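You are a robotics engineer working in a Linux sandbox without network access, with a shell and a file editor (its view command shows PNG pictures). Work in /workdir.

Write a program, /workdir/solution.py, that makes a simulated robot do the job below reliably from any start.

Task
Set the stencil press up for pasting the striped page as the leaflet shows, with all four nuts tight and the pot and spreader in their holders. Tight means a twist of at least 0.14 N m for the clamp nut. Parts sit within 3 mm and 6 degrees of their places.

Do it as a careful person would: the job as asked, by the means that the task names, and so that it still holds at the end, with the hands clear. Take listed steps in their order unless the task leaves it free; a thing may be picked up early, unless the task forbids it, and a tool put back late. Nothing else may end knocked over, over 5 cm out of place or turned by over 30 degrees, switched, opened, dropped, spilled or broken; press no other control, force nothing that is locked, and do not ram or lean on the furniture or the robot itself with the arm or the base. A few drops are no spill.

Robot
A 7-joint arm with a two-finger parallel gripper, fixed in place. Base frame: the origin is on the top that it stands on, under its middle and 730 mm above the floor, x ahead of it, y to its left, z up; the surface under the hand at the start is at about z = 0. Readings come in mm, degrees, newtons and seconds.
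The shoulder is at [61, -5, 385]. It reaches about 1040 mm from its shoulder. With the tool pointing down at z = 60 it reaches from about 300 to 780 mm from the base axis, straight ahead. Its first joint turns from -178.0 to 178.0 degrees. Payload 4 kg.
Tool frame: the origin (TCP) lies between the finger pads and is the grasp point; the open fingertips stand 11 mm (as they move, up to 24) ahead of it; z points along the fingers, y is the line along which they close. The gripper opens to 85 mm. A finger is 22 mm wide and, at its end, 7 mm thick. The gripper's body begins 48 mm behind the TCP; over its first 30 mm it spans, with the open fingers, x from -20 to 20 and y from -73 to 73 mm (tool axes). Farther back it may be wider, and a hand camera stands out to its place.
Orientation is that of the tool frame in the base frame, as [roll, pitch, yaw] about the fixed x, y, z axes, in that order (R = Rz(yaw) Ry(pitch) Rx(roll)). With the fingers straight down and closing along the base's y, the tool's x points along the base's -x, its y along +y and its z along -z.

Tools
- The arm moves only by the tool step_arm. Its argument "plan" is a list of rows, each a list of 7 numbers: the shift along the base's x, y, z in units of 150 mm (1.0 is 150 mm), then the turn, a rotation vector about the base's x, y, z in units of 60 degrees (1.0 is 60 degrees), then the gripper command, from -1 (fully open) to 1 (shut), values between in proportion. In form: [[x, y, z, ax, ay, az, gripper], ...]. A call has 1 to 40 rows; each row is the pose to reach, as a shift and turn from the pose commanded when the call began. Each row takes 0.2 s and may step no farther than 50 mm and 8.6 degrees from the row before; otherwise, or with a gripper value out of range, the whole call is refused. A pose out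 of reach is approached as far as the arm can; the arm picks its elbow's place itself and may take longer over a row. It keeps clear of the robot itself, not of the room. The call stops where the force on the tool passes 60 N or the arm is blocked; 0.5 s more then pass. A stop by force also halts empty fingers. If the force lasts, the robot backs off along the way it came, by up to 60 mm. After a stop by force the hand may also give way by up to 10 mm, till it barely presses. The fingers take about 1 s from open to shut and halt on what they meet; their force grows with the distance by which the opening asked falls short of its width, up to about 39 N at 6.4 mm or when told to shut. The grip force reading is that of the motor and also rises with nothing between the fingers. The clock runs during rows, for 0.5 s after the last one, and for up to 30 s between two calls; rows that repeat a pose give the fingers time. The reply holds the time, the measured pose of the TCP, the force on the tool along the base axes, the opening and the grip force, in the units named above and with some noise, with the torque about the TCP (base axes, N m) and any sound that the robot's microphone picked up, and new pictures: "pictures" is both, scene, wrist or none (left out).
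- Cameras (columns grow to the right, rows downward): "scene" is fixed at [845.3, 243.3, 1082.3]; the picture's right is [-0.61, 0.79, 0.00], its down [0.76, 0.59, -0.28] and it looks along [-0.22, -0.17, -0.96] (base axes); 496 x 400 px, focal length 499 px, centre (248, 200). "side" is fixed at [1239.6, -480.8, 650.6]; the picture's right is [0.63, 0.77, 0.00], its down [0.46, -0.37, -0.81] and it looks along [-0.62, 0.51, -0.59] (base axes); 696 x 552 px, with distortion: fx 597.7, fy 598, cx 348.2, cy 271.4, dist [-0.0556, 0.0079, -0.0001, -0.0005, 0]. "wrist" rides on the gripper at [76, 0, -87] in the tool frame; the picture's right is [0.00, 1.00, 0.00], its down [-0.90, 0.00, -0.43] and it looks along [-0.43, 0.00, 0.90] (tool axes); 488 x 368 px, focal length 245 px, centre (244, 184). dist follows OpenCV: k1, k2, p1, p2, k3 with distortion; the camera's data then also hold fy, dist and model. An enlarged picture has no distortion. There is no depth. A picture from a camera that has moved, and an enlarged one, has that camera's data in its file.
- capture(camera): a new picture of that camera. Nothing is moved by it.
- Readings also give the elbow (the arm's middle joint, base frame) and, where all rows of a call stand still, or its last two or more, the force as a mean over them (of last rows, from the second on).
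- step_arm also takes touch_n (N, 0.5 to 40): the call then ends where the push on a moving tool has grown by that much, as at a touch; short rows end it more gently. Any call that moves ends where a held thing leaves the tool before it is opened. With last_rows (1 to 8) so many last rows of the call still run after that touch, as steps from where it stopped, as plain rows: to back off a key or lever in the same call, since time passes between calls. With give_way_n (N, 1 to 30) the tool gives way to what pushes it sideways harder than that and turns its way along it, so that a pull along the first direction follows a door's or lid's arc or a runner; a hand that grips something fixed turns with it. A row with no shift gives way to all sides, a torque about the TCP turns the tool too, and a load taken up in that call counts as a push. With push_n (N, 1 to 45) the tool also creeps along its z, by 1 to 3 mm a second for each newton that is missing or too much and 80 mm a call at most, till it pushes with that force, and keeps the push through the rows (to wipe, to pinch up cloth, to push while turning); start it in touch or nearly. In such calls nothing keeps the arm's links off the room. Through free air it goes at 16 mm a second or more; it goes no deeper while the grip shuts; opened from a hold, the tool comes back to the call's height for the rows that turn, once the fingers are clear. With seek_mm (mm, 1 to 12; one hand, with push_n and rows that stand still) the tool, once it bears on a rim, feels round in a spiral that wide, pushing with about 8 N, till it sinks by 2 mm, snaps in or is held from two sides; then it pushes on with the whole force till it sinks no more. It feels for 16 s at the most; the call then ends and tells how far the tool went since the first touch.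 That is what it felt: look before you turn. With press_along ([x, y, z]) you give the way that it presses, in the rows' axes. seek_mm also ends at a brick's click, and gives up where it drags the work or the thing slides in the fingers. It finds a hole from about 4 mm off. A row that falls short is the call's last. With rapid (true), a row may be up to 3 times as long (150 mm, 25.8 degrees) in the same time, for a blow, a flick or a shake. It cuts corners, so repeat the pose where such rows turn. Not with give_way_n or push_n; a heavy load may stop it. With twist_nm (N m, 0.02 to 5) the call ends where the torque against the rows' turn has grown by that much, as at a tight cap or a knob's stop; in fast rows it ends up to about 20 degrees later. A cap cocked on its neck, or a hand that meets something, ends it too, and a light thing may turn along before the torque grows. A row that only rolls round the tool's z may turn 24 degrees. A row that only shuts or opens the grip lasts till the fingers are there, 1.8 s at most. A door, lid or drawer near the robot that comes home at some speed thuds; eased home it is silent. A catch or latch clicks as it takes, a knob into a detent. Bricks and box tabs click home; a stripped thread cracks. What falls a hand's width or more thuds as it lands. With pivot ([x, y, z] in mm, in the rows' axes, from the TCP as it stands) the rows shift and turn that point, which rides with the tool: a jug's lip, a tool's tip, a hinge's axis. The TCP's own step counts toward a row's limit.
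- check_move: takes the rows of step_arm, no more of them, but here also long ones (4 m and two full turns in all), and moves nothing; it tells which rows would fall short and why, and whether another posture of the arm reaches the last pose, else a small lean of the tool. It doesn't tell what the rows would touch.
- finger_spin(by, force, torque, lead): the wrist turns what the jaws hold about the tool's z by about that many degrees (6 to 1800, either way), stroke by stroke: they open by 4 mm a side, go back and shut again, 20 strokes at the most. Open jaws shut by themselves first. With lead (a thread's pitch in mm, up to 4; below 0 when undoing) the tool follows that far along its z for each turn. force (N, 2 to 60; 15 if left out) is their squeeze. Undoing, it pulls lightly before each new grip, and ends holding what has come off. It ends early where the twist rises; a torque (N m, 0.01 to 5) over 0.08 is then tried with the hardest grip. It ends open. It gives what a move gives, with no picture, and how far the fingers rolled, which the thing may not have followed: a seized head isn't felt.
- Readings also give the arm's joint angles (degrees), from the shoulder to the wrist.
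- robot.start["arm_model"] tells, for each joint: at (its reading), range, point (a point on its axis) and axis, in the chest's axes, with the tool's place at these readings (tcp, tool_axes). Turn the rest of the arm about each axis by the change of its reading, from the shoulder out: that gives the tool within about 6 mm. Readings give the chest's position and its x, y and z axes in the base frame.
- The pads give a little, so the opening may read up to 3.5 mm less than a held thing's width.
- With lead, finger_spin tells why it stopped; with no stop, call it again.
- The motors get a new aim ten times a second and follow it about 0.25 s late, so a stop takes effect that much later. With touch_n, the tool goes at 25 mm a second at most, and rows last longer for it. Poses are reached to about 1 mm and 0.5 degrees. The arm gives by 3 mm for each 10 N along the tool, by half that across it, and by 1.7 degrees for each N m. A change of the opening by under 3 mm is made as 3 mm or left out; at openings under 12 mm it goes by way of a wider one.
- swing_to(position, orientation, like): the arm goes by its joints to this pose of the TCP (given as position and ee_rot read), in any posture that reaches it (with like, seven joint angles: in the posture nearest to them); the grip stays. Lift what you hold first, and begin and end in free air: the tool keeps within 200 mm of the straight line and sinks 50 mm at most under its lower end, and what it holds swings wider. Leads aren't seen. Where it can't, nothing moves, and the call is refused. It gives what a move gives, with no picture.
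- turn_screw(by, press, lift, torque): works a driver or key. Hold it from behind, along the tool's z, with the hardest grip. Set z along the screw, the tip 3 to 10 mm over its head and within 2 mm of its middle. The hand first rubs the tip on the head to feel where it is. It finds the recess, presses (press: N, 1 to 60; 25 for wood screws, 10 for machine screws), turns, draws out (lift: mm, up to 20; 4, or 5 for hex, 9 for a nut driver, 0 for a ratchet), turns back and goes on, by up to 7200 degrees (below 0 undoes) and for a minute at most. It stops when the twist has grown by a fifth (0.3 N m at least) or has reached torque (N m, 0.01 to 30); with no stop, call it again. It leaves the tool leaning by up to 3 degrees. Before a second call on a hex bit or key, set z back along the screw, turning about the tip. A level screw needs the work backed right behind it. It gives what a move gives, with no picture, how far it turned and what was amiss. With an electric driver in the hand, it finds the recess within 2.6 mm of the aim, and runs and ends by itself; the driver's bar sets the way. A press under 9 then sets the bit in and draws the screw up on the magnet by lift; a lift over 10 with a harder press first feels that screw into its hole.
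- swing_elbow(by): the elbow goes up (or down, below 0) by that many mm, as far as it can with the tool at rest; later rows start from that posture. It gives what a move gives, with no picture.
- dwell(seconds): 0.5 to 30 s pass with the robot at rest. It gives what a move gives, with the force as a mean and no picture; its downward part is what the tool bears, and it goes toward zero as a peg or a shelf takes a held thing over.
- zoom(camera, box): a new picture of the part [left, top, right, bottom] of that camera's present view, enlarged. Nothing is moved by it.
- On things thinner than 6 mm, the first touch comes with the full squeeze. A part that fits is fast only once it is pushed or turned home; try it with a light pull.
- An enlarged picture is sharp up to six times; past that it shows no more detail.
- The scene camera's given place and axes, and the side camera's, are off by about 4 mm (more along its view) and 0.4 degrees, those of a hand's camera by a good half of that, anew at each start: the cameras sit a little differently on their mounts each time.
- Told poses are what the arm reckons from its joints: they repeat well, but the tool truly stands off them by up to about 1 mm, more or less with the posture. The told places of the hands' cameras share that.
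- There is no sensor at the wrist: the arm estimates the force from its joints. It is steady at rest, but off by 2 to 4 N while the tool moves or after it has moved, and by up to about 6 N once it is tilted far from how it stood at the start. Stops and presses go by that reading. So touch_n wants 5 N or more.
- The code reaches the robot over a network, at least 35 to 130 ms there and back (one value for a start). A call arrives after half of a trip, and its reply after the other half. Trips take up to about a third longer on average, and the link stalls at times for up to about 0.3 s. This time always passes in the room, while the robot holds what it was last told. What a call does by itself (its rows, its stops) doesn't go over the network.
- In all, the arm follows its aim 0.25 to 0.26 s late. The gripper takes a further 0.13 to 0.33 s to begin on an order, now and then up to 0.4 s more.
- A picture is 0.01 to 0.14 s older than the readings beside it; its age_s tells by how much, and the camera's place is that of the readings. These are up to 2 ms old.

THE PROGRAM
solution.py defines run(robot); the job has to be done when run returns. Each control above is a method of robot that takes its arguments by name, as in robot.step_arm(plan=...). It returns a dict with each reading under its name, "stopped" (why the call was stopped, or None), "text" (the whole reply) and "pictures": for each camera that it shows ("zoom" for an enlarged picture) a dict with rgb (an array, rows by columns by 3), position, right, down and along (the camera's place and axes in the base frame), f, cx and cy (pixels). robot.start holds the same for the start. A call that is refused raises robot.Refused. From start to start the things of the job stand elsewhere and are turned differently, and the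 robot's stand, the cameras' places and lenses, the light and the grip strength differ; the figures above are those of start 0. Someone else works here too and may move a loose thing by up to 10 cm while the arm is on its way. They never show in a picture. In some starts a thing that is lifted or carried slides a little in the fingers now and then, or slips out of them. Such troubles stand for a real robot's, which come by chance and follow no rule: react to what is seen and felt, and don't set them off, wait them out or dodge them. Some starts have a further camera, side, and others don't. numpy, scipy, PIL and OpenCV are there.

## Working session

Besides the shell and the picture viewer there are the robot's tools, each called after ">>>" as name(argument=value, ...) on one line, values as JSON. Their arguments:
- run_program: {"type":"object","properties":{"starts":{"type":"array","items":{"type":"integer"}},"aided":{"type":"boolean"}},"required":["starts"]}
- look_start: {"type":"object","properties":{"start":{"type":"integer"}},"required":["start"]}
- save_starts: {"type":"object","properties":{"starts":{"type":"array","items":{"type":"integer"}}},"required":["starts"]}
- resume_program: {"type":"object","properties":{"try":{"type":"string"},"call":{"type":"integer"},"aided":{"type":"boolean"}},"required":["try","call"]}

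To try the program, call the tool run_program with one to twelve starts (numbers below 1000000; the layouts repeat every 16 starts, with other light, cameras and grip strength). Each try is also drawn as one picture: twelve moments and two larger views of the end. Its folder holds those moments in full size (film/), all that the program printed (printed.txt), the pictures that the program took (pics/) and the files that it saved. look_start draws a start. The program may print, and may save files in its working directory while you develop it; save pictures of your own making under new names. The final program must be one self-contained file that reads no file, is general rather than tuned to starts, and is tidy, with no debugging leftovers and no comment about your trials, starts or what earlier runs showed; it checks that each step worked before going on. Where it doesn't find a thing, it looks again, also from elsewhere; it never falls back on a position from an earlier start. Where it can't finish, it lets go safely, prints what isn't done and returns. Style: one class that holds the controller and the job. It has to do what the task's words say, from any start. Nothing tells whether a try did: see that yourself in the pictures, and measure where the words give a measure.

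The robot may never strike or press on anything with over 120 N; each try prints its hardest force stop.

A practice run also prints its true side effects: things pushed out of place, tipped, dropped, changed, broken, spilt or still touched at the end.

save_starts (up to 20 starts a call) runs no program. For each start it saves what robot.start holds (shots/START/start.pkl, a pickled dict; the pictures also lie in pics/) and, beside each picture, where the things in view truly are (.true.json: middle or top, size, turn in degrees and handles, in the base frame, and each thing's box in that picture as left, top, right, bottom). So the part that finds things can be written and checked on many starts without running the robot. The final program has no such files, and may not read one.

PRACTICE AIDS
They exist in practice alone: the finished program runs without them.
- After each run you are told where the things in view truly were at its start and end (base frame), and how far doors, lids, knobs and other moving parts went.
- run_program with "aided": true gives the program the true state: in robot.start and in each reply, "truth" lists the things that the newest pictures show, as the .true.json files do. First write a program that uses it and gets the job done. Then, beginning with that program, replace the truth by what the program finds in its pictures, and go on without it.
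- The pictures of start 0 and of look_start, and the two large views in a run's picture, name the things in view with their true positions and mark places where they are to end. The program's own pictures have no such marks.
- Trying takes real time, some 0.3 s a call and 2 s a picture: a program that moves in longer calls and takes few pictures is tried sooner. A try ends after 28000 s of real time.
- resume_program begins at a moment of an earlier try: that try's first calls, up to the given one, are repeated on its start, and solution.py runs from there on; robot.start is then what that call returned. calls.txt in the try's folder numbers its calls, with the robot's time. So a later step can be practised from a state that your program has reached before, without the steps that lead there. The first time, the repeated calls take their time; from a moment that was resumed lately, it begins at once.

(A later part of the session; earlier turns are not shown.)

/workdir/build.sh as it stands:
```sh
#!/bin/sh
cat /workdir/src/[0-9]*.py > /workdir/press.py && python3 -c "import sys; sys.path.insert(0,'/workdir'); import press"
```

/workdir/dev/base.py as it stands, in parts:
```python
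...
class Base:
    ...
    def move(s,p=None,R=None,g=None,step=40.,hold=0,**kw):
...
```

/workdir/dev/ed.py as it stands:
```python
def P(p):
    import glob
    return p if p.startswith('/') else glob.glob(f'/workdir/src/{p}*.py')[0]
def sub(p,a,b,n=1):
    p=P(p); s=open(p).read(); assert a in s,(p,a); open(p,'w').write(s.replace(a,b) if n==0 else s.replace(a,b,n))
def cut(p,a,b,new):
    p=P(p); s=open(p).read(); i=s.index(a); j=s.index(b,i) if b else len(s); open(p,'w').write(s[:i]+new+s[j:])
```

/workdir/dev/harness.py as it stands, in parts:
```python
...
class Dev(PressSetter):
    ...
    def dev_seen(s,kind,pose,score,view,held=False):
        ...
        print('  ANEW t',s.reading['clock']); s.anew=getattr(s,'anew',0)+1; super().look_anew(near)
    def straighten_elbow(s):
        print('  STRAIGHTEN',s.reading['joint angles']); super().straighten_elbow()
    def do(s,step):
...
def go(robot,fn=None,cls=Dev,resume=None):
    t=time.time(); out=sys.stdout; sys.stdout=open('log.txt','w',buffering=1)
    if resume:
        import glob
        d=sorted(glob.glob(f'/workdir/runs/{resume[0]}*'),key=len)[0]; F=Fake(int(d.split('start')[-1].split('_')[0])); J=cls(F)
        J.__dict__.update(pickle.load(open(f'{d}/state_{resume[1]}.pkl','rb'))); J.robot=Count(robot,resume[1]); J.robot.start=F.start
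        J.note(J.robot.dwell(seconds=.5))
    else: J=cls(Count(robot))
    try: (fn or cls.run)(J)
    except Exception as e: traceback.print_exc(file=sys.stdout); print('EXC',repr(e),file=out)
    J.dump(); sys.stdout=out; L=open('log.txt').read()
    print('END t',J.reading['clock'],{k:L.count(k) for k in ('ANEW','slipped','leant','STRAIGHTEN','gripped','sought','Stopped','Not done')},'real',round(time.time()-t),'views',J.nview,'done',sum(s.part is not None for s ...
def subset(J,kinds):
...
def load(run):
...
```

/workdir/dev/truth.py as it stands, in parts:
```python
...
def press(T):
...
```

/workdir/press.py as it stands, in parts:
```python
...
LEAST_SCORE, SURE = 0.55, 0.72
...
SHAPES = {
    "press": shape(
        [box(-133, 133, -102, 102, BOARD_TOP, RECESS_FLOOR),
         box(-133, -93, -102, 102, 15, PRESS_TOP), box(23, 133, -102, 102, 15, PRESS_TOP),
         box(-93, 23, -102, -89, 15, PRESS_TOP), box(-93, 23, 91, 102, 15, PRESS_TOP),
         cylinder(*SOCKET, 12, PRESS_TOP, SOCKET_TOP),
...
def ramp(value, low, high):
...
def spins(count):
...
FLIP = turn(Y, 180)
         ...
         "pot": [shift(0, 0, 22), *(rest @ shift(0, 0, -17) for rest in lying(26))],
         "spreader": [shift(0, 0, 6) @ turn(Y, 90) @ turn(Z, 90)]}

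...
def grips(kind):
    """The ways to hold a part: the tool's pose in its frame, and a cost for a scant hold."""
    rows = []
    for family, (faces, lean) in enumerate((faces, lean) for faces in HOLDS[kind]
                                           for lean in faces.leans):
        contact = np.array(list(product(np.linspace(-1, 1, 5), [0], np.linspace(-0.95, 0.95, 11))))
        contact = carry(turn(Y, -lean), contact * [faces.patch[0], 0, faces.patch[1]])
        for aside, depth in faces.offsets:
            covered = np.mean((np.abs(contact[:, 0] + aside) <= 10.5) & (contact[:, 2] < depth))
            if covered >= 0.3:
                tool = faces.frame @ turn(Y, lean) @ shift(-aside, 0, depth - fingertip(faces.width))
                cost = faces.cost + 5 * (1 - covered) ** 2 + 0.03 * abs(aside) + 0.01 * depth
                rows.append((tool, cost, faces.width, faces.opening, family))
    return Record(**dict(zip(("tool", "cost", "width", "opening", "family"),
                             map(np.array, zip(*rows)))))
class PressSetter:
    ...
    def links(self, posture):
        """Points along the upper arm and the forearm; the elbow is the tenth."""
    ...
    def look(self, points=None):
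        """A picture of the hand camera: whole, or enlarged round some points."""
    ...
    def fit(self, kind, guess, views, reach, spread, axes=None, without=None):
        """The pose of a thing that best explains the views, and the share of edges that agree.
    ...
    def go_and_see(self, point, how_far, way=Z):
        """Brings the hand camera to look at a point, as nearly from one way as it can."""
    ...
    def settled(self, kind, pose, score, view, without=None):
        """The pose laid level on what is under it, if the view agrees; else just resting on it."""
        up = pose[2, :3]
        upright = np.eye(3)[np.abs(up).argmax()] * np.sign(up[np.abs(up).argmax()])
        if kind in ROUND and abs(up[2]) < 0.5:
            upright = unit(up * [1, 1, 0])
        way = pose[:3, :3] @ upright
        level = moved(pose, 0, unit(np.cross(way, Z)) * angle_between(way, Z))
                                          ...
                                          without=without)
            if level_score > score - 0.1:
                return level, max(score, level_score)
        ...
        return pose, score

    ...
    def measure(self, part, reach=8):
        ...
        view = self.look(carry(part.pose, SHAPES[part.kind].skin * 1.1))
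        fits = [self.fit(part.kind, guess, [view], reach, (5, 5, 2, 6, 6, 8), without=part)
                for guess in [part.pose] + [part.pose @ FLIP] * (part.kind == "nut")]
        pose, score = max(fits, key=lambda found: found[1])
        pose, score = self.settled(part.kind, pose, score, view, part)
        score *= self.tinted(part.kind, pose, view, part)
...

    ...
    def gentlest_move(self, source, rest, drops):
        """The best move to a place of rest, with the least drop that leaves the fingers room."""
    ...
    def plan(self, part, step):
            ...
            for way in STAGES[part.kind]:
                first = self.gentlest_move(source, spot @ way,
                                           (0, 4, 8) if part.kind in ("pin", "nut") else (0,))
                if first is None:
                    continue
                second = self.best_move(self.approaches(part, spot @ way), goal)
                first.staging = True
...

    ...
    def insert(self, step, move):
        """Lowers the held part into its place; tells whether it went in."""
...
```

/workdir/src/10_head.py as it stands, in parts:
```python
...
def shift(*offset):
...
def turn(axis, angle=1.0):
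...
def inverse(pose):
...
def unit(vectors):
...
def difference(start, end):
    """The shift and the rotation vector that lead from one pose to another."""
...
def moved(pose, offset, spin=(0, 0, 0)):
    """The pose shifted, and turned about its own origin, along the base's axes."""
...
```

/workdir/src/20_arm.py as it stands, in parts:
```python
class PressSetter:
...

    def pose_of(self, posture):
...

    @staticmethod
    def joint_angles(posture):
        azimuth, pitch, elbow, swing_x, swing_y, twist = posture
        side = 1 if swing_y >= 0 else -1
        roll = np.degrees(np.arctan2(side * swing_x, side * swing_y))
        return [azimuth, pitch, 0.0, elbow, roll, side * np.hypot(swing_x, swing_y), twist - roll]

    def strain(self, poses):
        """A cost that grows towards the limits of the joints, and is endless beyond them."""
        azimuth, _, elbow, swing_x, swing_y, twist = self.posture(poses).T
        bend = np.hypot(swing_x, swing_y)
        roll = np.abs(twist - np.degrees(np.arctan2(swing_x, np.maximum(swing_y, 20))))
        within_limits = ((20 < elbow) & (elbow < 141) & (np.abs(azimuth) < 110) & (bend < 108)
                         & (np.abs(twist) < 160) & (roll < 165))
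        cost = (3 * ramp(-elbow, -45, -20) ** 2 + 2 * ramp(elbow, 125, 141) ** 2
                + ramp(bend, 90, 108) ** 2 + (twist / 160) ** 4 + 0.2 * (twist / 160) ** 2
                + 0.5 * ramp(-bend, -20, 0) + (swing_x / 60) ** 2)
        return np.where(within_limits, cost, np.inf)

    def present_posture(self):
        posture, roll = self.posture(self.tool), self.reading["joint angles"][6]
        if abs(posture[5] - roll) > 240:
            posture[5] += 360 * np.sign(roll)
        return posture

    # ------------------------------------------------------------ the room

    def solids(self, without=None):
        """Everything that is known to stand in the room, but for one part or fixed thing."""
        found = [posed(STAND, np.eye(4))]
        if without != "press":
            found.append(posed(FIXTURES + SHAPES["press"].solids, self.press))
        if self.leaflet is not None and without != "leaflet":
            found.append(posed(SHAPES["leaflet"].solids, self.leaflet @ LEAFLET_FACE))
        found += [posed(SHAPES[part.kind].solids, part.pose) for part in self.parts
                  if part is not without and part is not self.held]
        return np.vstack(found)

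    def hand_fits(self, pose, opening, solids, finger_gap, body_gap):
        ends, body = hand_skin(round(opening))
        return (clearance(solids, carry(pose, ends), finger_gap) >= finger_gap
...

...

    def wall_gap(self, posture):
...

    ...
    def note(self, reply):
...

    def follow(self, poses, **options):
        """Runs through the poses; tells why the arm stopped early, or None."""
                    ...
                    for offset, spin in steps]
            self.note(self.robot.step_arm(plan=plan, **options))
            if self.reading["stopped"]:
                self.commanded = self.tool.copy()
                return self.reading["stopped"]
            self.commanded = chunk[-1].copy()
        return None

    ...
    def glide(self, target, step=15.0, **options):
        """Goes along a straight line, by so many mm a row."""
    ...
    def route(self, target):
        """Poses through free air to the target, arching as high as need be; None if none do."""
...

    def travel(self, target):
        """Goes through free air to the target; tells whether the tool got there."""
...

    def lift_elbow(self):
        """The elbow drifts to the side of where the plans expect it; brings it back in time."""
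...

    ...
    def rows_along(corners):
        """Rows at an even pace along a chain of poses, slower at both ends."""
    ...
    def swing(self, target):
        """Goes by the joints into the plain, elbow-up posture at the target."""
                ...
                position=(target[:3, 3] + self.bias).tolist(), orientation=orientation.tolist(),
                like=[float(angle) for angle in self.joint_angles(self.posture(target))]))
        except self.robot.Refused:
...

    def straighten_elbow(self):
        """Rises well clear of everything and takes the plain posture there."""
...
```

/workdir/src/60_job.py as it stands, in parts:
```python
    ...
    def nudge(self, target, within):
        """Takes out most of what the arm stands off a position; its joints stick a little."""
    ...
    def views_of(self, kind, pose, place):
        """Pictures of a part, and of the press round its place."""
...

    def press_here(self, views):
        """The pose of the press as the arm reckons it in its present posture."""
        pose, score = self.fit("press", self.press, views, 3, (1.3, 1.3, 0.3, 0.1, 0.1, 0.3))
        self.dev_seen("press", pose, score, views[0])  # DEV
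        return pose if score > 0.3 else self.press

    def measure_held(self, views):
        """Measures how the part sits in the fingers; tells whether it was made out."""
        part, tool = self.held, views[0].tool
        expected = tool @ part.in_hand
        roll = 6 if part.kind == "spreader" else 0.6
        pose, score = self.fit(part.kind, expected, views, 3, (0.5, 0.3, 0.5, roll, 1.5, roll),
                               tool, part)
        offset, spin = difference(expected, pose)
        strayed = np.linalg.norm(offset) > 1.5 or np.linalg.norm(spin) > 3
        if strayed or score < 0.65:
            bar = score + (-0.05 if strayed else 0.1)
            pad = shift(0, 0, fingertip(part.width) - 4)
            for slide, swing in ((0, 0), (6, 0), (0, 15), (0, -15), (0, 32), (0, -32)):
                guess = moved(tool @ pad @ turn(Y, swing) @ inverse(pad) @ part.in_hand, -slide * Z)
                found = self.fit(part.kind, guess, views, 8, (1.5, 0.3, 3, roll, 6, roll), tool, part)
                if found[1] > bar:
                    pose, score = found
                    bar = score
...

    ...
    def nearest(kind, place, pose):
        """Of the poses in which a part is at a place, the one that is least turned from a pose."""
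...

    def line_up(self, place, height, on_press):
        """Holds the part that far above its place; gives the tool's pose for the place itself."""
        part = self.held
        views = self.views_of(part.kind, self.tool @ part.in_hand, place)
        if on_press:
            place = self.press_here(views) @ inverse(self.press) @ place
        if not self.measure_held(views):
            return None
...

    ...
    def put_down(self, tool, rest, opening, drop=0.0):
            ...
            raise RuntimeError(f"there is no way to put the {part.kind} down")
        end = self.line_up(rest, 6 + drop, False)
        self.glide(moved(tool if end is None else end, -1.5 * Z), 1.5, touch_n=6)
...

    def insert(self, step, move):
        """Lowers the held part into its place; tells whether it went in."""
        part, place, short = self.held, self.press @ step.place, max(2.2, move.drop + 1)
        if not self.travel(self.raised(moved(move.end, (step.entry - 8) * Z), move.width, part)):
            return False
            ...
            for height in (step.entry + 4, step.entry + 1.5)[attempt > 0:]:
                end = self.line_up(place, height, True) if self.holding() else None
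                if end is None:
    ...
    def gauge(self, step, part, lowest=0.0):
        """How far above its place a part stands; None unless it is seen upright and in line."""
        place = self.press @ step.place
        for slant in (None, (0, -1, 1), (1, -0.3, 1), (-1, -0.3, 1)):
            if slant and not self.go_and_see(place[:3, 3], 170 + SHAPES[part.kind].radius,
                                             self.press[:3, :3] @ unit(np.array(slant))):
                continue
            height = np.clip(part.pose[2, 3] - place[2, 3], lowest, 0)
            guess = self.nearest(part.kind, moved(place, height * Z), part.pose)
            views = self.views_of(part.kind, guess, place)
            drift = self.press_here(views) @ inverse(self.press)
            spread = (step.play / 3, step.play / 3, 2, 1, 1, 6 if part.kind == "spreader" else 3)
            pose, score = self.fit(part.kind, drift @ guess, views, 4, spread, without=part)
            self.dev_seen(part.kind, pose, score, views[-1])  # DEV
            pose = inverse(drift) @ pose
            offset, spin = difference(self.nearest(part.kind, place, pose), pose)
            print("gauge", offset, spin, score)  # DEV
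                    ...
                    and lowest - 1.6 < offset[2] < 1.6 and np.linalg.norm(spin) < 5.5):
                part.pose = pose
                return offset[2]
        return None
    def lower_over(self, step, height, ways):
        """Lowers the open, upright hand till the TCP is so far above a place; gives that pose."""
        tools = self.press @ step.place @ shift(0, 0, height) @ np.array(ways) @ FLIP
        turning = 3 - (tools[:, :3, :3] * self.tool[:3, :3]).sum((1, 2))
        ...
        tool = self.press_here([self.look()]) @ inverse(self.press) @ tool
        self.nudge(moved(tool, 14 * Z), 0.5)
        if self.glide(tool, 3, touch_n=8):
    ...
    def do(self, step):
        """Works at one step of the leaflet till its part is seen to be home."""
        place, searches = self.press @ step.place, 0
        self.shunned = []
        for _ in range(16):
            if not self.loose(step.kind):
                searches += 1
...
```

```bash
cd /workdir && for s in 17 18 25 26 27 28; do echo "--- $s"; grep -A60 "^== spreader" runs/020_start$s/log.txt | grep  "MOVE\|spreader\|STRAI\|put down\|gripped" | cut -c1-220; done
```

```text
--- 17
== spreader [ 97. -55.] t=1240.9
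MOVE spreader t=1240.9 cost 9.4 stage False  from tilt 45 post [ 67.  64. 118.  41.  15.  66.] to tilt 45 post [-11.  61. 134. -39. -37.  60.] grip [-1.41 -0.   22.51]
  [137] spreader 0.88 [239.19   6.49  20.12] z[1.   0.   0.05] yaw 89.7
MOVE spreader t=1253.5 cost 9.5 stage False  from tilt 43 post [ 67.  63. 125.  41.   4.  62.] to tilt 45 post [-11.  61. 134. -39. -38.  61.] grip [ 2.59 -0.   23.51]
  [138] spreader 0.87 [239.37   6.24  19.83] z[1.   0.01 0.05] yaw 89.9
  gripped t=1265.3 F [-1.8, 3.2, 2.5] T [-0.06, -0.05, -0.18] op 12.1 gf 25.9 
  [139] spreader 0.91 [ 96.75 -55.33 103.41] z[-0.  0.  1.] yaw 178.7 inhand d [0.04 0.06 0.14] [-0.85 -0.02  0.66]
  [140] spreader 0.91 [ 97.39 -54.93  82.49] z[-0.  0.  1.] yaw 179.9 inhand d [0.06 0.03 0.09] [0.   0.12 0.02]
  [142] spreader 0.24 [ 97.6  -55.07  51.17] z[ 0. -0.  1.] yaw -179.8
  [143] spreader 0.84 [ 98.01 -54.4   50.83] z[0.01 0.01 1.  ] yaw -178.4
--- 18
== spreader [ 97. -55.] t=1184.6
MOVE spreader t=1184.6 cost 13.5 stage True [320. 120.  14.] z[-0.97  0.26 -0.  ] yaw -105.1 from tilt 0 post [  14.   71.   52.    0.   57. -149.] to tilt 0 post [26. 75. 43. -0. 62.  4.] grip [ 2.   -0.   23.09]
  [116] spreader 0.92 [240.12   5.92  20.83] z[ 1.   -0.    0.01] yaw 89.9
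MOVE spreader t=1191.9 cost 13.8 stage True [-260.  -80.   14.] z[0.71 0.71 0.  ] yaw 134.9 from tilt 7 post [  15.   66.   65.    1.   42. -149.] to tilt 5 post [-39.  53. 107.  -4.  24. -52.] grip [ 1.99 -0.   22.92]
  [117] spreader 0.88 [240.1    6.09  20.58] z[ 1. -0.  0.] yaw 89.9
  gripped t=1201.9 F [0.6, 1.6, 2.3] T [-0.38, 0.09, 0.17] op 12.0 gf 30.3 
  STRAIGHTEN [-51.8, 46.1, -15.5, 109.4, 8.5, 26.9, -56.6]
  [118] spreader 0.71 [-260.38  -79.8    68.81] z[0.71 0.7  0.01] yaw 134.5 inhand d [0.1  0.15 0.01] [ 4.75 -0.89 -0.33]
  put down t=1221.9 F [0.8, 1.0, 1.2] T [-0.1, 0.15, 0.24] op 12.0 gf 29.2 stopped in row 5: the force on the tool 
  [119] spreader 0.61 [-262.38  -77.06   13.57] z[0.7  0.72 0.  ] yaw 135.9
MOVE spreader t=1225.2 cost 9.1 stage False  from tilt 40 post [ -6.  61. 123.  40.  -9. -85.] to tilt 50 post [ 27.  64. 103.  47.  -6. 114.] grip [-2.47 -0.   26.38]
  [120] spreader 0.78 [-262.85  -77.51   13.57] z[0.7  0.71 0.  ] yaw 135.3
MOVE spreader t=1234.9 cost 9.1 stage False  from tilt 40 post [ -6.  61. 123.  40.  -8. -85.] to tilt 50 post [ 27.  64. 103.  47.  -6. 114.] grip [-2.47 -0.   26.38]
  [121] spreader 0.77 [-263.71  -78.23   13.57] z[0.7  0.71 0.  ] yaw 135.3
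  gripped t=1246.2 F [1.0, 0.4, 6.4] T [0.54, 0.2, 0.21] op 12.0 gf 29.8 
  [122] spreader 0.78 [ 96.39 -55.19 104.16] z[-0.  0.  1.] yaw 0.0 inhand d [-0.11 -0.01 -0.05] [ 0.03 -0.07  0.11]
  [123] spreader 0.73 [ 96.52 -53.89  81.73] z[ 0.01 -0.01  1.  ] yaw -0.5 inhand d [0.44 0.01 0.22] [0.57 0.54 0.15]
  STRAIGHTEN [-5.7, 52.4, -13.9, 77.4, 13.8, 51.2, 34.3]
  [125] spreader 0.24 [ 96.74 -55.01  50.94] z[-0.  0.  1.] yaw -0.2
  [126] spreader 0.88 [ 96.97 -54.9   50.71] z[-0.  0.  1.] yaw -1.1
--- 25
== spreader [ 97. -55.] t=1174.1
MOVE spreader t=1174.1 cost 13.9 stage True [340. 100.  14.] z[-0.97  0.26 -0.  ] yaw -104.8 from tilt 5 post [  16.   75.   43.    3.   67. -149.] to tilt 5 post [25. 74. 45. -1. 56.  5.] grip [ 1.99 -0.   23.27]
  [123] spreader 0.93 [240.34   5.87  20.67] z[ 1. -0.  0.] yaw 89.9
MOVE spreader t=1179.8 cost 13.8 stage True [-260.  -80.   14.] z[ 0.71  0.71 -0.  ] yaw 135.2 from tilt 5 post [  13.   67.   61.   -3.   48. -149.] to tilt 5 post [-39.  53. 107.  -4.  23. -52.] grip [ 1.99 -0.   22.92
  [124] spreader 0.90 [241.24   6.17  20.67] z[ 1. -0.  0.] yaw 89.9
  gripped t=1189.3 F [-2.1, 0.3, 1.4] T [-0.05, -0.32, 0.01] op 12.0 gf 23.0 
  [125] spreader 0.56 [-259.9   -79.64   69.78] z[ 0.72  0.7  -0.01] yaw 134.3 inhand d [0.17 0.17 0.18] [-1.5   0.29  0.77]
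  put down t=1200.4 F [-2.0, -0.1, 1.1] T [-0.02, -0.39, -0.1] op 12.0 gf 23.0 
  [126] spreader 0.83 [-258.94  -79.04   13.94] z[ 0.7   0.71 -0.02] yaw 135.6
MOVE spreader t=1203.7 cost 13.0 stage True [-260.  -80.   14.] z[ 0.71  0.71 -0.  ] yaw 135.2 from tilt 5 post [-39.  52. 111.  -5.  18. -51.] to tilt 5 post [-39.  53. 107.  -4.  23. -52.] grip [ 1.99 -0.   22.92]
  [127] spreader 0.87 [-259.16  -79.     13.78] z[ 0.7   0.71 -0.02] yaw 135.7
MOVE spreader t=1206.1 cost 13.6 stage True [-260.  -80.   14.] z[ 0.71  0.71 -0.  ] yaw 135.2 from tilt 6 post [-38.  51. 117.  -2.   7. -52.] to tilt 0 post [-36.  52. 111.  -0.  18. -54.] grip [ 2.   -0.   23.09]
  [128] spreader 0.86 [-259.2   -79.33   13.68] z[ 0.7   0.71 -0.  ] yaw 135.5
  gripped t=1217.0 F [-2.8, -0.3, 0.5] T [0.09, -0.44, -0.1] op 12.0 gf 23.3 
  STRAIGHTEN [-39.2, 42.8, -2.2, 116.4, -2.7, 15.7, -49.5]
  [129] spreader 0.56 [-259.35  -79.23   71.13] z[0.7  0.69 0.19] yaw 134.4 inhand d [-1.26  0.28 -1.62] [ -0.75 -10.83   0.59]
  put down t=1232.3 F [-1.4, 0.4, 1.4] T [0.05, -0.23, 0.04] op 12.0 gf 22.9 stopped in row 5: the force on the tool 
  [130] spreader 0.93 [-261.95  -82.9    13.68] z[ 0.71  0.71 -0.  ] yaw 134.9
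MOVE spreader t=1235.6 cost 9.0 stage False  from tilt 40 post [ -7.  61. 122.  40.  -8. -85.] to tilt 50 post [ 27.  64. 104.  47.  -6. 114.] grip [-2.47 -0.   26.38]
  [131] spreader 0.85 [-262.38  -83.79   13.68] z[ 0.71  0.71 -0.  ] yaw 134.9
MOVE spreader t=1241.8 cost 9.0 stage False  from tilt 40 post [ -7.  61. 122.  40.  -8. -85.] to tilt 50 post [ 27.  64. 104.  47.  -6. 114.] grip [-2.47 -0.   26.38]
  [132] spreader 0.81 [-262.52  -83.36   13.68] z[ 0.71  0.7  -0.  ] yaw 134.8
  gripped t=1250.7 F [-0.8, 0.3, 0.5] T [0.21, -0.08, -0.17] op 12.0 gf 21.9 
  [133] spreader 0.79 [ 97.16 -54.32 103.77] z[0.   0.01 1.  ] yaw -0.3 inhand d [-0.35  0.11 -0.09] [ 0.08 -0.86 -0.3 ]
  [134] spreader 0.77 [ 97.28 -56.83  83.86] z[ 0.02 -0.03  1.  ] yaw 0.2 inhand d [-0.69  0.01 -2.73] [ 0.44  1.44 -0.6 ]
  [136] spreader 0.25 [ 96.99 -55.18  50.67] z[-0. -0.  1.] yaw -1.0
  [137] spreader 0.88 [ 98.44 -55.21  51.52] z[ 0. -0.  1.] yaw -1.8
--- 26
== spreader [ 97. -55.] t=1180.8
MOVE spreader t=1180.8 cost 14.7 stage True [-260.  -40.   14.] z[-0.87  0.5  -0.  ] yaw -119.9 from tilt 10 post [  53.   77.   38.   -7.   57. -146.] to tilt 10 post [18. 58. 91.  7. 38. 44.] grip [ 1.97 -0.   22.74]
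  [115] spreader 0.82 [242.43   5.95  20.85] z[ 1.   -0.   -0.03] yaw 90.1
MOVE spreader t=1189.7 cost 14.3 stage True [-260.  -40.   14.] z[ 0.5   0.87 -0.  ] yaw 150.1 from tilt 10 post [  55.   75.   43.   -2.   53. -145.] to tilt 10 post [  9.  58.  90.  -7.  40. -40.] grip [-2.03 -0.   22.
  [116] spreader 0.68 [242.66   5.92  20.73] z[ 1.   -0.   -0.02] yaw 90.1
  gripped t=1200.4 F [0.1, 0.5, 3.9] T [-0.25, 0.08, -0.1] op 12.2 gf 21.0 
  STRAIGHTEN [19.3, 53.2, 14.8, 88.3, -19.0, 51.2, -26.1]
  [117] spreader 0.57 [-261.26  -41.84   66.06] z[ 0.4   0.75 -0.52] yaw 152.8 inhand d [2.68 0.11 2.39] [ 1.75 31.35 -2.8 ]
  put down t=1222.2 F [2.4, 0.3, 2.6] T [-0.25, 0.32, -0.17] op 12.2 gf 20.6 stopped in row 39: the force on the tool
  [118] spreader 0.26 [-262.3   -45.35   13.7 ] z[ 0.47  0.77 -0.43] yaw 149.6
    sight spreader 1.07 [-254.91  -45.5 ]
    sight spreader 1.00 [-268.41  -41.  ]
    sight spreader 0.92 [-158.91  172.  ]
    sight spreader 0.89 [-139.41   58.  ]
    sight spreader 0.88 [-115.41  148.  ]
    sight spreader 0.86 [-136.41  -38.  ]
    sight spreader 0.86 [-86.91 125.5 ]
    sight spreader 0.86 [-299.91  215.5 ]
  [120] spreader 0.93 [-261.15  -43.21   13.7 ] z[ 0.5   0.87 -0.  ] yaw 149.9
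MOVE spreader t=1229.3 cost 8.9 stage False  from tilt 40 post [ 37.  61. 121.  37. -18. -68.] to tilt 50 post [ 64.  67.  89.  44.  -2. 125.] grip [-2.47 -0.   26.38]
  [121] spreader 0.84 [-261.4  -43.8   13.7] z[ 0.5   0.87 -0.  ] yaw 150.0
MOVE spreader t=1236.1 cost 8.9 stage False  from tilt 40 post [ 37.  61. 121.  37. -18. -68.] to tilt 50 post [ 64.  67.  89.  44.  -2. 125.] grip [-2.47 -0.   26.38]
  [122] spreader 0.76 [-261.29  -44.2    13.7 ] z[ 0.5   0.87 -0.  ] yaw 149.9
  gripped t=1243.5 F [-1.1, -0.2, 1.5] T [0.03, -0.06, -0.1] op 12.2 gf 21.0 
  [123] spreader 0.79 [ 96.66 -55.37 104.13] z[-0.01  0.01  1.  ] yaw -0.4 inhand d [-0.49 -0.04 -0.22] [ 0.03 -0.7   0.37]
  [124] spreader 0.74 [ 97.44 -56.34  82.22] z[-0.    0.02  1.  ] yaw -0.1 inhand d [-0.7  -0.06 -0.3 ] [ 0.15 -1.22  0.24]
  [126] spreader 0.25 [ 97.68 -55.06  50.57] z[0. 0. 1.] yaw 1.3
  [127] spreader 0.91 [ 97.6  -55.18  50.58] z[0. 0. 1.] yaw 0.8
--- 27
== spreader [ 97. -55.] t=1171.8
MOVE spreader t=1171.8 cost 14.3 stage True [-260.  -80.   14.] z[-1.  0.  0.] yaw -90.1 from tilt 5 post [  61.   71.   51.   -3.   54. -153.] to tilt 5 post [ 19.  52. 110.   5.  20.  72.] grip [ 1.99 -0.   22.92]
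  [137] spreader 0.85 [241.63   5.27  20.32] z[ 1.   -0.   -0.02] yaw 90.0
MOVE spreader t=1180.9 cost 14.3 stage True [-260.  -80.   14.] z[ 0.87  0.5  -0.  ] yaw 119.9 from tilt 5 post [  62.   71.   52.   -0.   53. -152.] to tilt 5 post [ 11.  52. 110.  -5.  20. -72.] grip [-2.01 -0.   22.92
  [138] spreader 0.80 [242.12   4.96  19.89] z[ 1.   -0.   -0.04] yaw 90.0
  gripped t=1190.4 F [1.1, -1.9, -1.0] T [0.03, 0.0, 0.0] op 12.0 gf 30.9 
  [139] spreader 0.67 [-260.61  -81.39   63.5 ] z[ 0.87  0.49 -0.1 ] yaw 119.7 inhand d [ 1.55 -0.54  6.66] [1.57 5.77 0.16]
  put down t=1203.4 F [3.5, -2.0, -0.9] T [0.22, 0.29, 0.11] op 12.0 gf 30.7 
  [140] spreader 0.83 [-260.29  -81.01   13.49] z[ 0.86  0.51 -0.  ] yaw 120.3
MOVE spreader t=1206.7 cost 9.3 stage False  from tilt 40 post [  45.   62.  109.   39.   17. -101.] to tilt 50 post [ 75.  65.  96.  48.   2. 113.] grip [-2.47 -0.   26.38]
  [141] spreader 0.84 [-260.37  -81.36   13.49] z[ 0.86  0.51 -0.  ] yaw 120.4
MOVE spreader t=1216.3 cost 9.2 stage False  from tilt 40 post [  45.   62.  109.   39.   17. -101.] to tilt 50 post [ 75.  65.  96.  48.   2. 113.] grip [-2.47 -0.   26.38]
  [142] spreader 0.77 [-260.57  -81.1    13.49] z[ 0.86  0.5  -0.  ] yaw 120.2
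  gripped t=1226.5 F [2.0, -0.1, 2.1] T [0.14, 0.16, -0.25] op 12.0 gf 30.9 
  [143] spreader 0.77 [ 96.41 -54.94 103.27] z[0.02 0.   1.  ] yaw -0.4 inhand d [-0.03 -0.23  0.02] [ 1.12 -0.21 -0.89]
  [144] spreader 0.79 [ 95.35 -55.88  82.46] z[-0.01  0.02  1.  ] yaw -0.3 inhand d [-0.5  -0.17 -0.86] [-0.07 -1.16  0.6 ]
  [146] spreader 0.24 [ 96.4  -54.92  50.87] z[-0.  0.  1.] yaw 0.8
  [147] spreader 0.83 [ 96.5  -54.92  51.11] z[-0.01  0.01  1.  ] yaw -2.8
--- 28
== spreader [ 97. -55.] t=1282.2
MOVE spreader t=1282.2 cost 13.6 stage True [340. 100.  14.] z[-0.97  0.26  0.  ] yaw -105.1 from tilt 5 post [  15.   74.   44.    3.   67. -149.] to tilt 5 post [25. 75. 44. -1. 57.  5.] grip [-2.01 -0.   23.27]
  [210] spreader 0.88 [240.02   4.87  20.63] z[ 1. -0. -0.] yaw 89.9
MOVE spreader t=1291.2 cost 13.8 stage True [-260.  -80.   14.] z[ 0.71  0.71 -0.  ] yaw 134.9 from tilt 5 post [  13.   68.   61.   -3.   48. -149.] to tilt 5 post [-39.  53. 107.  -4.  24. -52.] grip [ 1.99 -0.   22.92
  [211] spreader 0.89 [240.35   4.9   20.63] z[ 1. -0. -0.] yaw 89.9
  gripped t=1300.5 F [-1.5, 1.3, 1.0] T [-0.39, -0.01, 0.07] op 12.0 gf 20.4 
  [212] spreader 0.63 [-260.55  -80.19   70.6 ] z[0.71 0.7  0.02] yaw 134.5 inhand d [ 0.07 -0.03  0.04] [-1.3  -1.15  0.43]
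  put down t=1311.3 F [-2.0, 1.7, 2.1] T [-0.32, -0.14, 0.13] op 11.2 gf 20.9 stopped in row 5: the force on the tool 
  [213] spreader 0.90 [-258.28  -80.54   13.48] z[ 0.71  0.7  -0.  ] yaw 134.7
MOVE spreader t=1314.8 cost 9.2 stage False  from tilt 40 post [ -6.  61. 122.  40.  -7. -85.] to tilt 50 post [ 27.  64. 104.  47.  -6. 114.] grip [-2.47 -0.   26.38]
  [214] spreader 0.84 [-259.34  -81.7    13.48] z[ 0.71  0.7  -0.  ] yaw 134.8
MOVE spreader t=1325.1 cost 9.2 stage False  from tilt 40 post [ -6.  61. 122.  40.  -7. -85.] to tilt 50 post [ 27.  64. 104.  47.  -6. 114.] grip [-2.47 -0.   26.38]
  [215] spreader 0.78 [-259.28  -81.82   13.48] z[ 0.71  0.7  -0.  ] yaw 134.7
  gripped t=1336.8 F [-3.3, 3.5, 0.3] T [-0.43, -0.26, 0.35] op 12.0 gf 21.0 
  [216] spreader 0.71 [ 96.7  -55.02 104.46] z[0.   0.01 1.  ] yaw -0.2 inhand d [-0.28 -0.08 -0.13] [ 0.23 -0.41  0.14]
  [217] spreader 0.78 [ 95.68 -56.73  82.3 ] z[0.   0.02 1.  ] yaw -0.0 inhand d [-0.56 -0.11 -0.24] [ 0.1  -0.97  0.27]
  [219] spreader 0.26 [ 96.53 -55.46  50.8 ] z[-0.  0.  1.] yaw 1.2
  [220] spreader 0.87 [ 97.24 -55.37  51.11] z[-0.   -0.01  1.  ] yaw 1.4
```

```bash
cd /workdir && cat > tmp/q1.py <<'E'
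import sys; sys.path.insert(0,'/workdir/dev')
from harness import *
for r in ('020_start21','020_start25','020_start18','020_start26','020_start27','020_start28'):
    J,L,view=load(r); print(r)
    for n,k,p,s,h in L['log']:
        if k=='spreader' and not h and s>.5 and p[2,3]<30: print(' ',n,round(s,2),'roll',round(np.degrees(np.arcsin(p[2,0])),1),'pitch',round(np.degrees(np.arcsin(p[2,2])),1),'z',round(p[2,3]-J.press[2,3],1))
E
python3 tmp/q1.py
```

```text
020_start21
  10 0.93 roll -0.0 pitch 0.0 z 20.7
  153 0.92 roll -0.0 pitch 0.0 z 20.7
  154 0.9 roll -0.0 pitch 0.0 z 20.7
  156 0.84 roll -4.5 pitch -1.6 z 14.3
  157 0.78 roll -5.7 pitch -2.6 z 13.7
  158 0.77 roll 0.0 pitch -0.0 z 13.7
  160 0.77 roll -7.7 pitch -2.0 z 14.4
  161 0.8 roll -7.9 pitch -2.6 z 13.9
  162 0.74 roll -12.9 pitch -1.1 z 14.0
  164 0.81 roll -6.4 pitch -1.9 z 14.3
  165 0.8 roll -6.9 pitch -2.8 z 13.7
  166 0.78 roll -10.4 pitch -1.2 z 14.3
  168 0.57 roll -0.0 pitch -0.0 z 13.7
  169 0.77 roll -0.0 pitch -0.0 z 13.7
  170 0.69 roll 0.0 pitch 0.0 z 13.7
020_start25
  10 0.93 roll -0.0 pitch 0.0 z 20.7
  123 0.93 roll -0.0 pitch 0.0 z 20.7
  124 0.9 roll -0.0 pitch 0.0 z 20.7
  126 0.83 roll -2.8 pitch -1.4 z 13.9
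  127 0.87 roll -5.8 pitch -1.4 z 13.8
  128 0.86 roll -0.0 pitch -0.0 z 13.7
  130 0.93 roll 0.0 pitch -0.0 z 13.7
  131 0.85 roll -0.0 pitch 0.0 z 13.7
  132 0.81 roll -0.0 pitch 0.0 z 13.7
020_start18
  10 0.93 roll -0.0 pitch 0.0 z 20.5
  110 0.89 roll -0.0 pitch 0.0 z 20.5
  116 0.92 roll -3.9 pitch 0.7 z 20.7
  117 0.88 roll -0.0 pitch 0.0 z 20.5
  119 0.61 roll -0.0 pitch -0.0 z 13.7
  120 0.78 roll 0.0 pitch 0.0 z 13.7
  121 0.77 roll 0.0 pitch -0.0 z 13.7
020_start26
  10 0.93 roll -0.0 pitch 0.0 z 20.7
  115 0.82 roll -4.4 pitch -1.4 z 20.9
  116 0.68 roll -8.3 pitch -1.1 z 20.7
  120 0.93 roll -0.0 pitch 0.0 z 13.7
  121 0.84 roll 0.0 pitch 0.0 z 13.7
  122 0.76 roll 0.0 pitch 0.0 z 13.7
020_start27
  10 0.93 roll -0.0 pitch 0.0 z 20.7
  137 0.85 roll -2.0 pitch -1.0 z 20.3
  138 0.8 roll -2.7 pitch -2.1 z 19.9
  140 0.83 roll 0.0 pitch 0.0 z 13.5
  141 0.84 roll 0.0 pitch 0.0 z 13.5
  142 0.77 roll -0.0 pitch -0.0 z 13.5
020_start28
  10 0.92 roll -0.0 pitch 0.0 z 20.7
  92 0.91 roll -0.0 pitch 0.0 z 20.7
  210 0.88 roll -0.0 pitch 0.0 z 20.7
  211 0.89 roll -0.0 pitch 0.0 z 20.7
  213 0.9 roll -0.0 pitch 0.0 z 13.4
  214 0.84 roll 0.0 pitch 0.0 z 13.4
  215 0.78 roll 0.0 pitch 0.0 z 13.4
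```

```bash
cd /workdir && cp -r src src_ctx4 && cat > tmp/e1.py <<'E'
import sys; sys.path.insert(0,'/workdir/dev')
from ed import *
cut('20','    @staticmethod\n    def joint_angles','    # ------------------------------------------------------------ the room','''    @staticmethod
    def wrist_angles(posture, side):
        """The wrist's three joints when the middle one is bent to one side or the other, and how
        near that brings the two others to their limits."""
        swing_x, swing_y, twist = posture[..., 3:].T
        roll = np.degrees(np.arctan2(side * swing_x, side * swing_y))
        return Record(angles=[roll, side * np.hypot(swing_x, swing_y), twist - roll],
                      wound=np.maximum(1.3 * np.abs(roll), np.abs(twist - roll)))

    def joint_angles(self, posture):
        wrist = min((self.wrist_angles(posture, side) for side in BOTH_SIDES),
                    key=lambda one: one.wound)
        return [float(angle) for angle in (*posture[:2], 0, posture[2], *wrist.angles)]

    def strain(self, poses):
        """A cost that grows towards the limits of the joints, and is endless beyond them."""
        postures = self.posture(poses)
        azimuth, _, elbow, swing_x, swing_y, twist = postures.T
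        bend = np.hypot(swing_x, swing_y)
        wound = np.minimum(*(self.wrist_angles(postures, side).wound for side in BOTH_SIDES))
        within_limits = ((20 < elbow) & (elbow < 141) & (np.abs(azimuth) < 110) & (bend < 108)
                         & (np.abs(twist) < 160) & (wound < 165))
        cost = (3 * ramp(-elbow, -45, -20) ** 2 + 2 * ramp(elbow, 125, 141) ** 2
                + ramp(bend, 90, 108) ** 2 + (twist / 160) ** 4 + 0.2 * (twist / 160) ** 2
                + 0.5 * ramp(-bend, -20, 0) + (swing_x / 60) ** 2)
        return np.where(within_limits, cost, np.inf)

    def present_posture(self):
        posture, angles = self.posture(self.tool), self.reading["joint angles"]
        posture[5] += 360 * round((angles[4] + angles[6] - posture[5]) / 360)
        return posture

    def wrist_follows(self, target):
        """Whether the wrist gets to a target without passing through its stretched position."""
        roll, bend, _ = self.reading["joint angles"][4:]
        posture = self.posture(target)
        wrist = self.wrist_angles(posture, np.copysign(1, bend))
        if abs(wrist.angles[1]) < 15:
            return abs(roll) < 90
        return (abs(wrist.angles[0] - roll) < 110
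                and wrist.wound < max(150, self.wrist_angles(posture, -np.copysign(1, bend)).wound))

    def cramped(self):
        return (np.abs(self.reading["joint angles"][4:]) > [150, 115, 172]).any()

''')
sub('20','''            self.note(self.robot.step_arm(plan=plan, **options))
            if self.reading["stopped"]:
                self.commanded = self.tool.copy()
                return self.reading["stopped"]
            self.commanded = chunk[-1].copy()
''','''            self.note(self.robot.step_arm(plan=plan, **options))
            if self.reading["stopped"] or not self.at(chunk[-1], 6, 4):
                self.commanded = self.tool.copy()
                return self.reading["stopped"] or "fell short"
            self.commanded = chunk[-1].copy()
''')
sub('20','''    def follow(self''','''    def at(self, pose, how_far, angle):
        offset, spin = difference(self.tool, pose)
        return np.linalg.norm(offset) < how_far and np.linalg.norm(spin) < angle

    def follow(self''')
cut('20','    def travel(self','    def lift_elbow','''    def take_route(self, target):
        """Follows a route to the target, if there is one."""
        corners = self.route(target)
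        if corners is None:
            return False
        rows = self.rows_along([self.commanded] + corners)
        near_wall = min(self.wall_gap(self.posture(row)) for row in rows) < 240
        stride = 4 if near_wall else 40
        for first in range(0, len(rows), stride):
            self.lift_elbow()
            if self.follow(rows[first:first + stride]):
                break
        self.lift_elbow()
        if self.at(target, 12, 6) and not self.at(target, 2.5, 1.5):
            self.commanded = self.tool.copy()
            self.glide(target, 6)
        return True

    def travel(self, target):
        """Goes through free air to the target; tells whether the tool got there."""
        for attempt in range(3):
            if attempt > 0 or not self.wrist_follows(target):
                if self.route(target) is None:
                    return False
                self.unwind(target)
            if not self.take_route(target) or (self.held is not None and self.opening < 3):
                return False
            if self.at(target, 3.5, 2.5) and (attempt > 0 or not self.cramped()):
                return True
        return False

''')
sub('20','''like=[float(angle) for angle in self.joint_angles(self.posture(target))]))''','''like=self.joint_angles(self.posture(target))))''')
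cut('20','    def straighten_elbow',None,'''    def aloft(self, posture):
        """The pose high over the press that has the wrist as it is in a posture."""
        x, y, _ = self.press[:3, 3] - self.shoulder
        high = np.array([np.degrees(np.arctan2(y, x)), 60, np.clip(posture[2], 75, 115), *posture[3:]])
        while self.pose_of(high)[2, 3] < 400 and high[1] > -20:
            high[1] -= 2
        return self.pose_of(high)

    def unwind(self, target):
        """Rises well clear of everything, and there sets the wrist as it is to be at a target."""
        self.take_route(self.aloft(self.present_posture()))
        if self.tool[2, 3] > 330:
            self.swing(self.aloft(self.posture(target)))

''')
E
python3 tmp/e1.py && sed -n '/def route/,/return None/p' src/20_arm.py | head -5
```

```text
    def route(self, target):
        """Poses through free air to the target, arching as high as need be; None if none do."""
        start, end = self.present_posture(), self.posture(target)
        solids = np.vstack([self.solids(), posed([ANY_PART], self.press)])
        load = None if self.held is None else carry(self.held.in_hand, SHAPES[self.held.kind].skin)
```

```bash
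cd /workdir && cat > tmp/e2.py <<'E'
import sys; sys.path.insert(0,'/workdir/dev')
from ed import *
cut('20','        high = np.array([np.deg','        return self.pose_of(high)','''        high = np.array([np.degrees(np.arctan2(y, x)), 60, 90, *np.clip(posture[3:], -160, 160)])
        while min(self.pose_of(high)[2, 3], self.links(high)[-1, 2]) < 400:
            high[1] -= 2
''')
sub('17','''            covered = np.mean((np.abs(contact[:, 0] + aside) <= 10.5) & (contact[:, 2] < depth))
            if covered >= 0.3:
''','''            inside = (np.abs(contact[:, 0] + aside) <= 10.5) * (depth - contact[:, 2])
            if np.mean(inside > 0) >= 0.3:
                covered = np.mean(0.5 * (inside > 0) + 0.5 * ramp(inside, 0, 3.5))
''')
sub('17','''[shift(0, 0, 6) @ turn(Y, 90) @ turn(Z, 90)]}''','''[shift(0, 0, 5.5) @ turn(Y, 90) @ turn(Z, 90)]}''')
sub('40','''            if level_score > score - 0.1:''','''            if level_score > score - (0.25 if kind == "spreader" else 0.1):''')
sub('40','''        fits = [self.fit(part.kind, guess, [view], reach, (5, 5, 2, 6, 6, 8), without=part)
                for guess in [part.pose] + [part.pose @ FLIP] * (part.kind == "nut")]
        pose, score = max(fits, key=lambda found: found[1])
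''','''        guesses = [part.pose]
        if part.kind == "nut":
            guesses += [part.pose @ way for way in (FLIP, *(spin @ turn(Y, 25) for spin in spins(6)))]
        fits = []
        for guess in guesses:
            if len(fits) != 2 or max(score for _, score in fits) < LEAST_SCORE:
                fits.append(self.fit(part.kind, guess, [view], reach, (5, 5, 2, 6, 6, 8), without=part))
        pose, score = max(fits, key=lambda found: found[1])
''')
sub('50','''                first = self.gentlest_move(source, spot @ way,
                                           (0, 4, 8) if part.kind in ("pin", "nut") else (0,))
                if first is None:
                    continue
''','''                change = difference(self.nearest(part.kind, spot @ way, part.pose), part.pose)
                first = self.gentlest_move(source, spot @ way,
                                           (0, 4, 8) if part.kind in ("pin", "nut") else (0,))
                if first is None or np.linalg.norm(change) < 12:
                    continue
''')
cut('60','    def press_here','    def measure_held','''    def press_here(self, views):
        """The pose of the press as the arm reckons it in its present posture. If the press has
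        been shifted, it is taken to be there from now on, with all that is set up on it."""
        spread = (1.3, 1.3, 0.3, 0.1, 0.1, 0.3)
        pose, score = self.fit("press", self.press, views, 3, spread)
        self.dev_seen("press", pose, score, views[0])  # DEV
        if score > 0.4:
            return pose
        views = [self.look()]
        pose, score = self.fit("press", self.press, views, 3, spread)
        self.dev_seen("press", pose, score, views[0])  # DEV
        if score > 0.4:
            return pose
        pose, score = self.fit("press", self.press, views, 22, (15, 15, 0.3, 0.1, 0.1, 3))
        self.dev_seen("press", pose, score, views[0])  # DEV
        if score > LEAST_SCORE:
            print("  PRESS MOVED")  # DEV
            for part in (step.part for step in self.steps if step.part is not None):
                part.pose = pose @ inverse(self.press) @ part.pose
            self.press = pose
        return self.press

''')
sub('60','''    def line_up(self, place, height, on_press):
        """Holds the part that far above its place; gives the tool's pose for the place itself."""
        part = self.held
        views = self.views_of(part.kind, self.tool @ part.in_hand, place)
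        if on_press:
            place = self.press_here(views) @ inverse(self.press) @ place
''','''    def line_up(self, place, height, on_press):
        """Holds the part that far above a place in the press frame; gives the tool's pose for
        the place itself."""
        part = self.held
        views = self.views_of(part.kind, self.tool @ part.in_hand, self.press @ place)
        place = (self.press_here(views) if on_press else self.press) @ place
''')
sub('60','''self.line_up(rest, 6 + drop, False)''','''self.line_up(inverse(self.press) @ rest, 6 + drop, False)''')
sub('60','''        part, place, short = self.held, self.press @ step.place, max(2.2, move.drop + 1)
''','''        part, short = self.held, max(2.2, move.drop + 1)
''')
sub('60','''end = self.line_up(place, height, True)''','''end = self.line_up(step.place, height, True)''')
cut('60','        place = self.press @ step.place\n        for slant','            spread = (step.play','''        for slant in (None, (0, -1, 1), (1, -0.3, 1), (-1, -0.3, 1)):
            place = self.press @ step.place
            if slant and not self.go_and_see(place[:3, 3], 170 + SHAPES[part.kind].radius,
                                             self.press[:3, :3] @ unit(np.array(slant))):
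                continue
            height = np.clip(part.pose[2, 3] - place[2, 3], lowest, 0)
            views = self.views_of(part.kind, moved(place, height * Z), place)
            place = self.press_here(views) @ step.place
            guess = self.nearest(part.kind, moved(place, height * Z), part.pose)
''')
sub('60','''self.fit(part.kind, drift @ guess, views, 4''','''self.fit(part.kind, guess, views, 4''')
sub('60','''            pose = inverse(drift) @ pose
''','')
sub('60','''                part.pose = pose
                return offset[2]''','''                part.pose = self.press @ step.place @ inverse(place) @ pose
                return offset[2]''')
cut('60','        tools = self.press @ step.place @ shift(0, 0, height)','        self.nudge(moved(tool, 14','''        choices = step.place @ shift(0, 0, height) @ np.array(ways) @ FLIP
        tools = self.press @ choices
        turning = 3 - (tools[:, :3, :3] * self.tool[:3, :3]).sum((1, 2))
        best = (self.strain(tools) + turning).argmin()
        self.grip_command = 1 - 2 * 34 / 85
        if not self.travel(moved(tools[best], 24 * Z)):
            return None
        tool = self.press_here([self.look()]) @ choices[best]
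''')
sub('60','''        place, searches = self.press @ step.place, 0
        self.shunned = []
        for _ in range(16):
''','''        self.shunned, searches = [], 0
        for _ in range(16):
            place = self.press @ step.place
''')
s=open('dev/harness.py').read()
s=s.replace('''    def straighten_elbow(s):
        print('  STRAIGHTEN',s.reading['joint angles']); super().straighten_elbow()''','''    def unwind(s,target):
        print('  UNWIND',s.reading['joint angles'],'want',np.round(s.joint_angles(s.posture(target))),'off',np.round(np.linalg.norm(difference(s.tool,target),axis=1),1)); super().unwind(target); print('    ->',s.reading['joint angles'],s.reading['stopped'],round(s.tool[2,3]))
    def travel(s,target):
        r=super().travel(target)
        if not r or max(abs(s.reading['joint angles'][4]),abs(s.reading['joint angles'][6])-65)>95: print('  ARRIVED',r,s.reading['joint angles'],'want',np.round(s.joint_angles(s.posture(target))))
        return r''').replace("'STRAIGHTEN'","'UNWIND','fell short','MOVED'")
open('dev/harness.py','w').write(s)
E
python3 tmp/e2.py && ./build.sh && cat tmp/p2.py; grep -n "def stand_clear" -A12 src/60_job.py
```

```text
import sys; sys.path.insert(0,'dev')
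from sim import *
for k in map(int,sys.argv[1].split(',')):
  for nth in (0,1):
    J=world(k); step=advance(J,'pin',nth); part=(J.loose('pin') or [None])[0]
    if part is None: part=Record(kind='pin',failures=0); J.parts.append(part)
    t=time.time(); part.pose=J.press@shift(-190,20,8)@RESTS['pin'][1]
    print(k,nth,chain(J,part,step),round(time.time()-t),flush=True)
358:    def stand_clear(self):
359-        """Sets down whatever the hand holds, and takes the hand well away from the work."""
360-        if self.held is not None:
361-            self.glide(moved(self.commanded, -self.tool[2, 3] * Z), 3, touch_n=6)
362-            self.let_go(self.held.width + 14)
363-        self.glide(moved(self.commanded, 50 * Z))
364-        self.set_opening(85)
365-        if self.press is not None:
366-            self.go_and_see(carry(self.press, (0, 0, PRESS_TOP)), 380)
367-
368-    def run(self):
369-        try:
370-            self.find_press()
```

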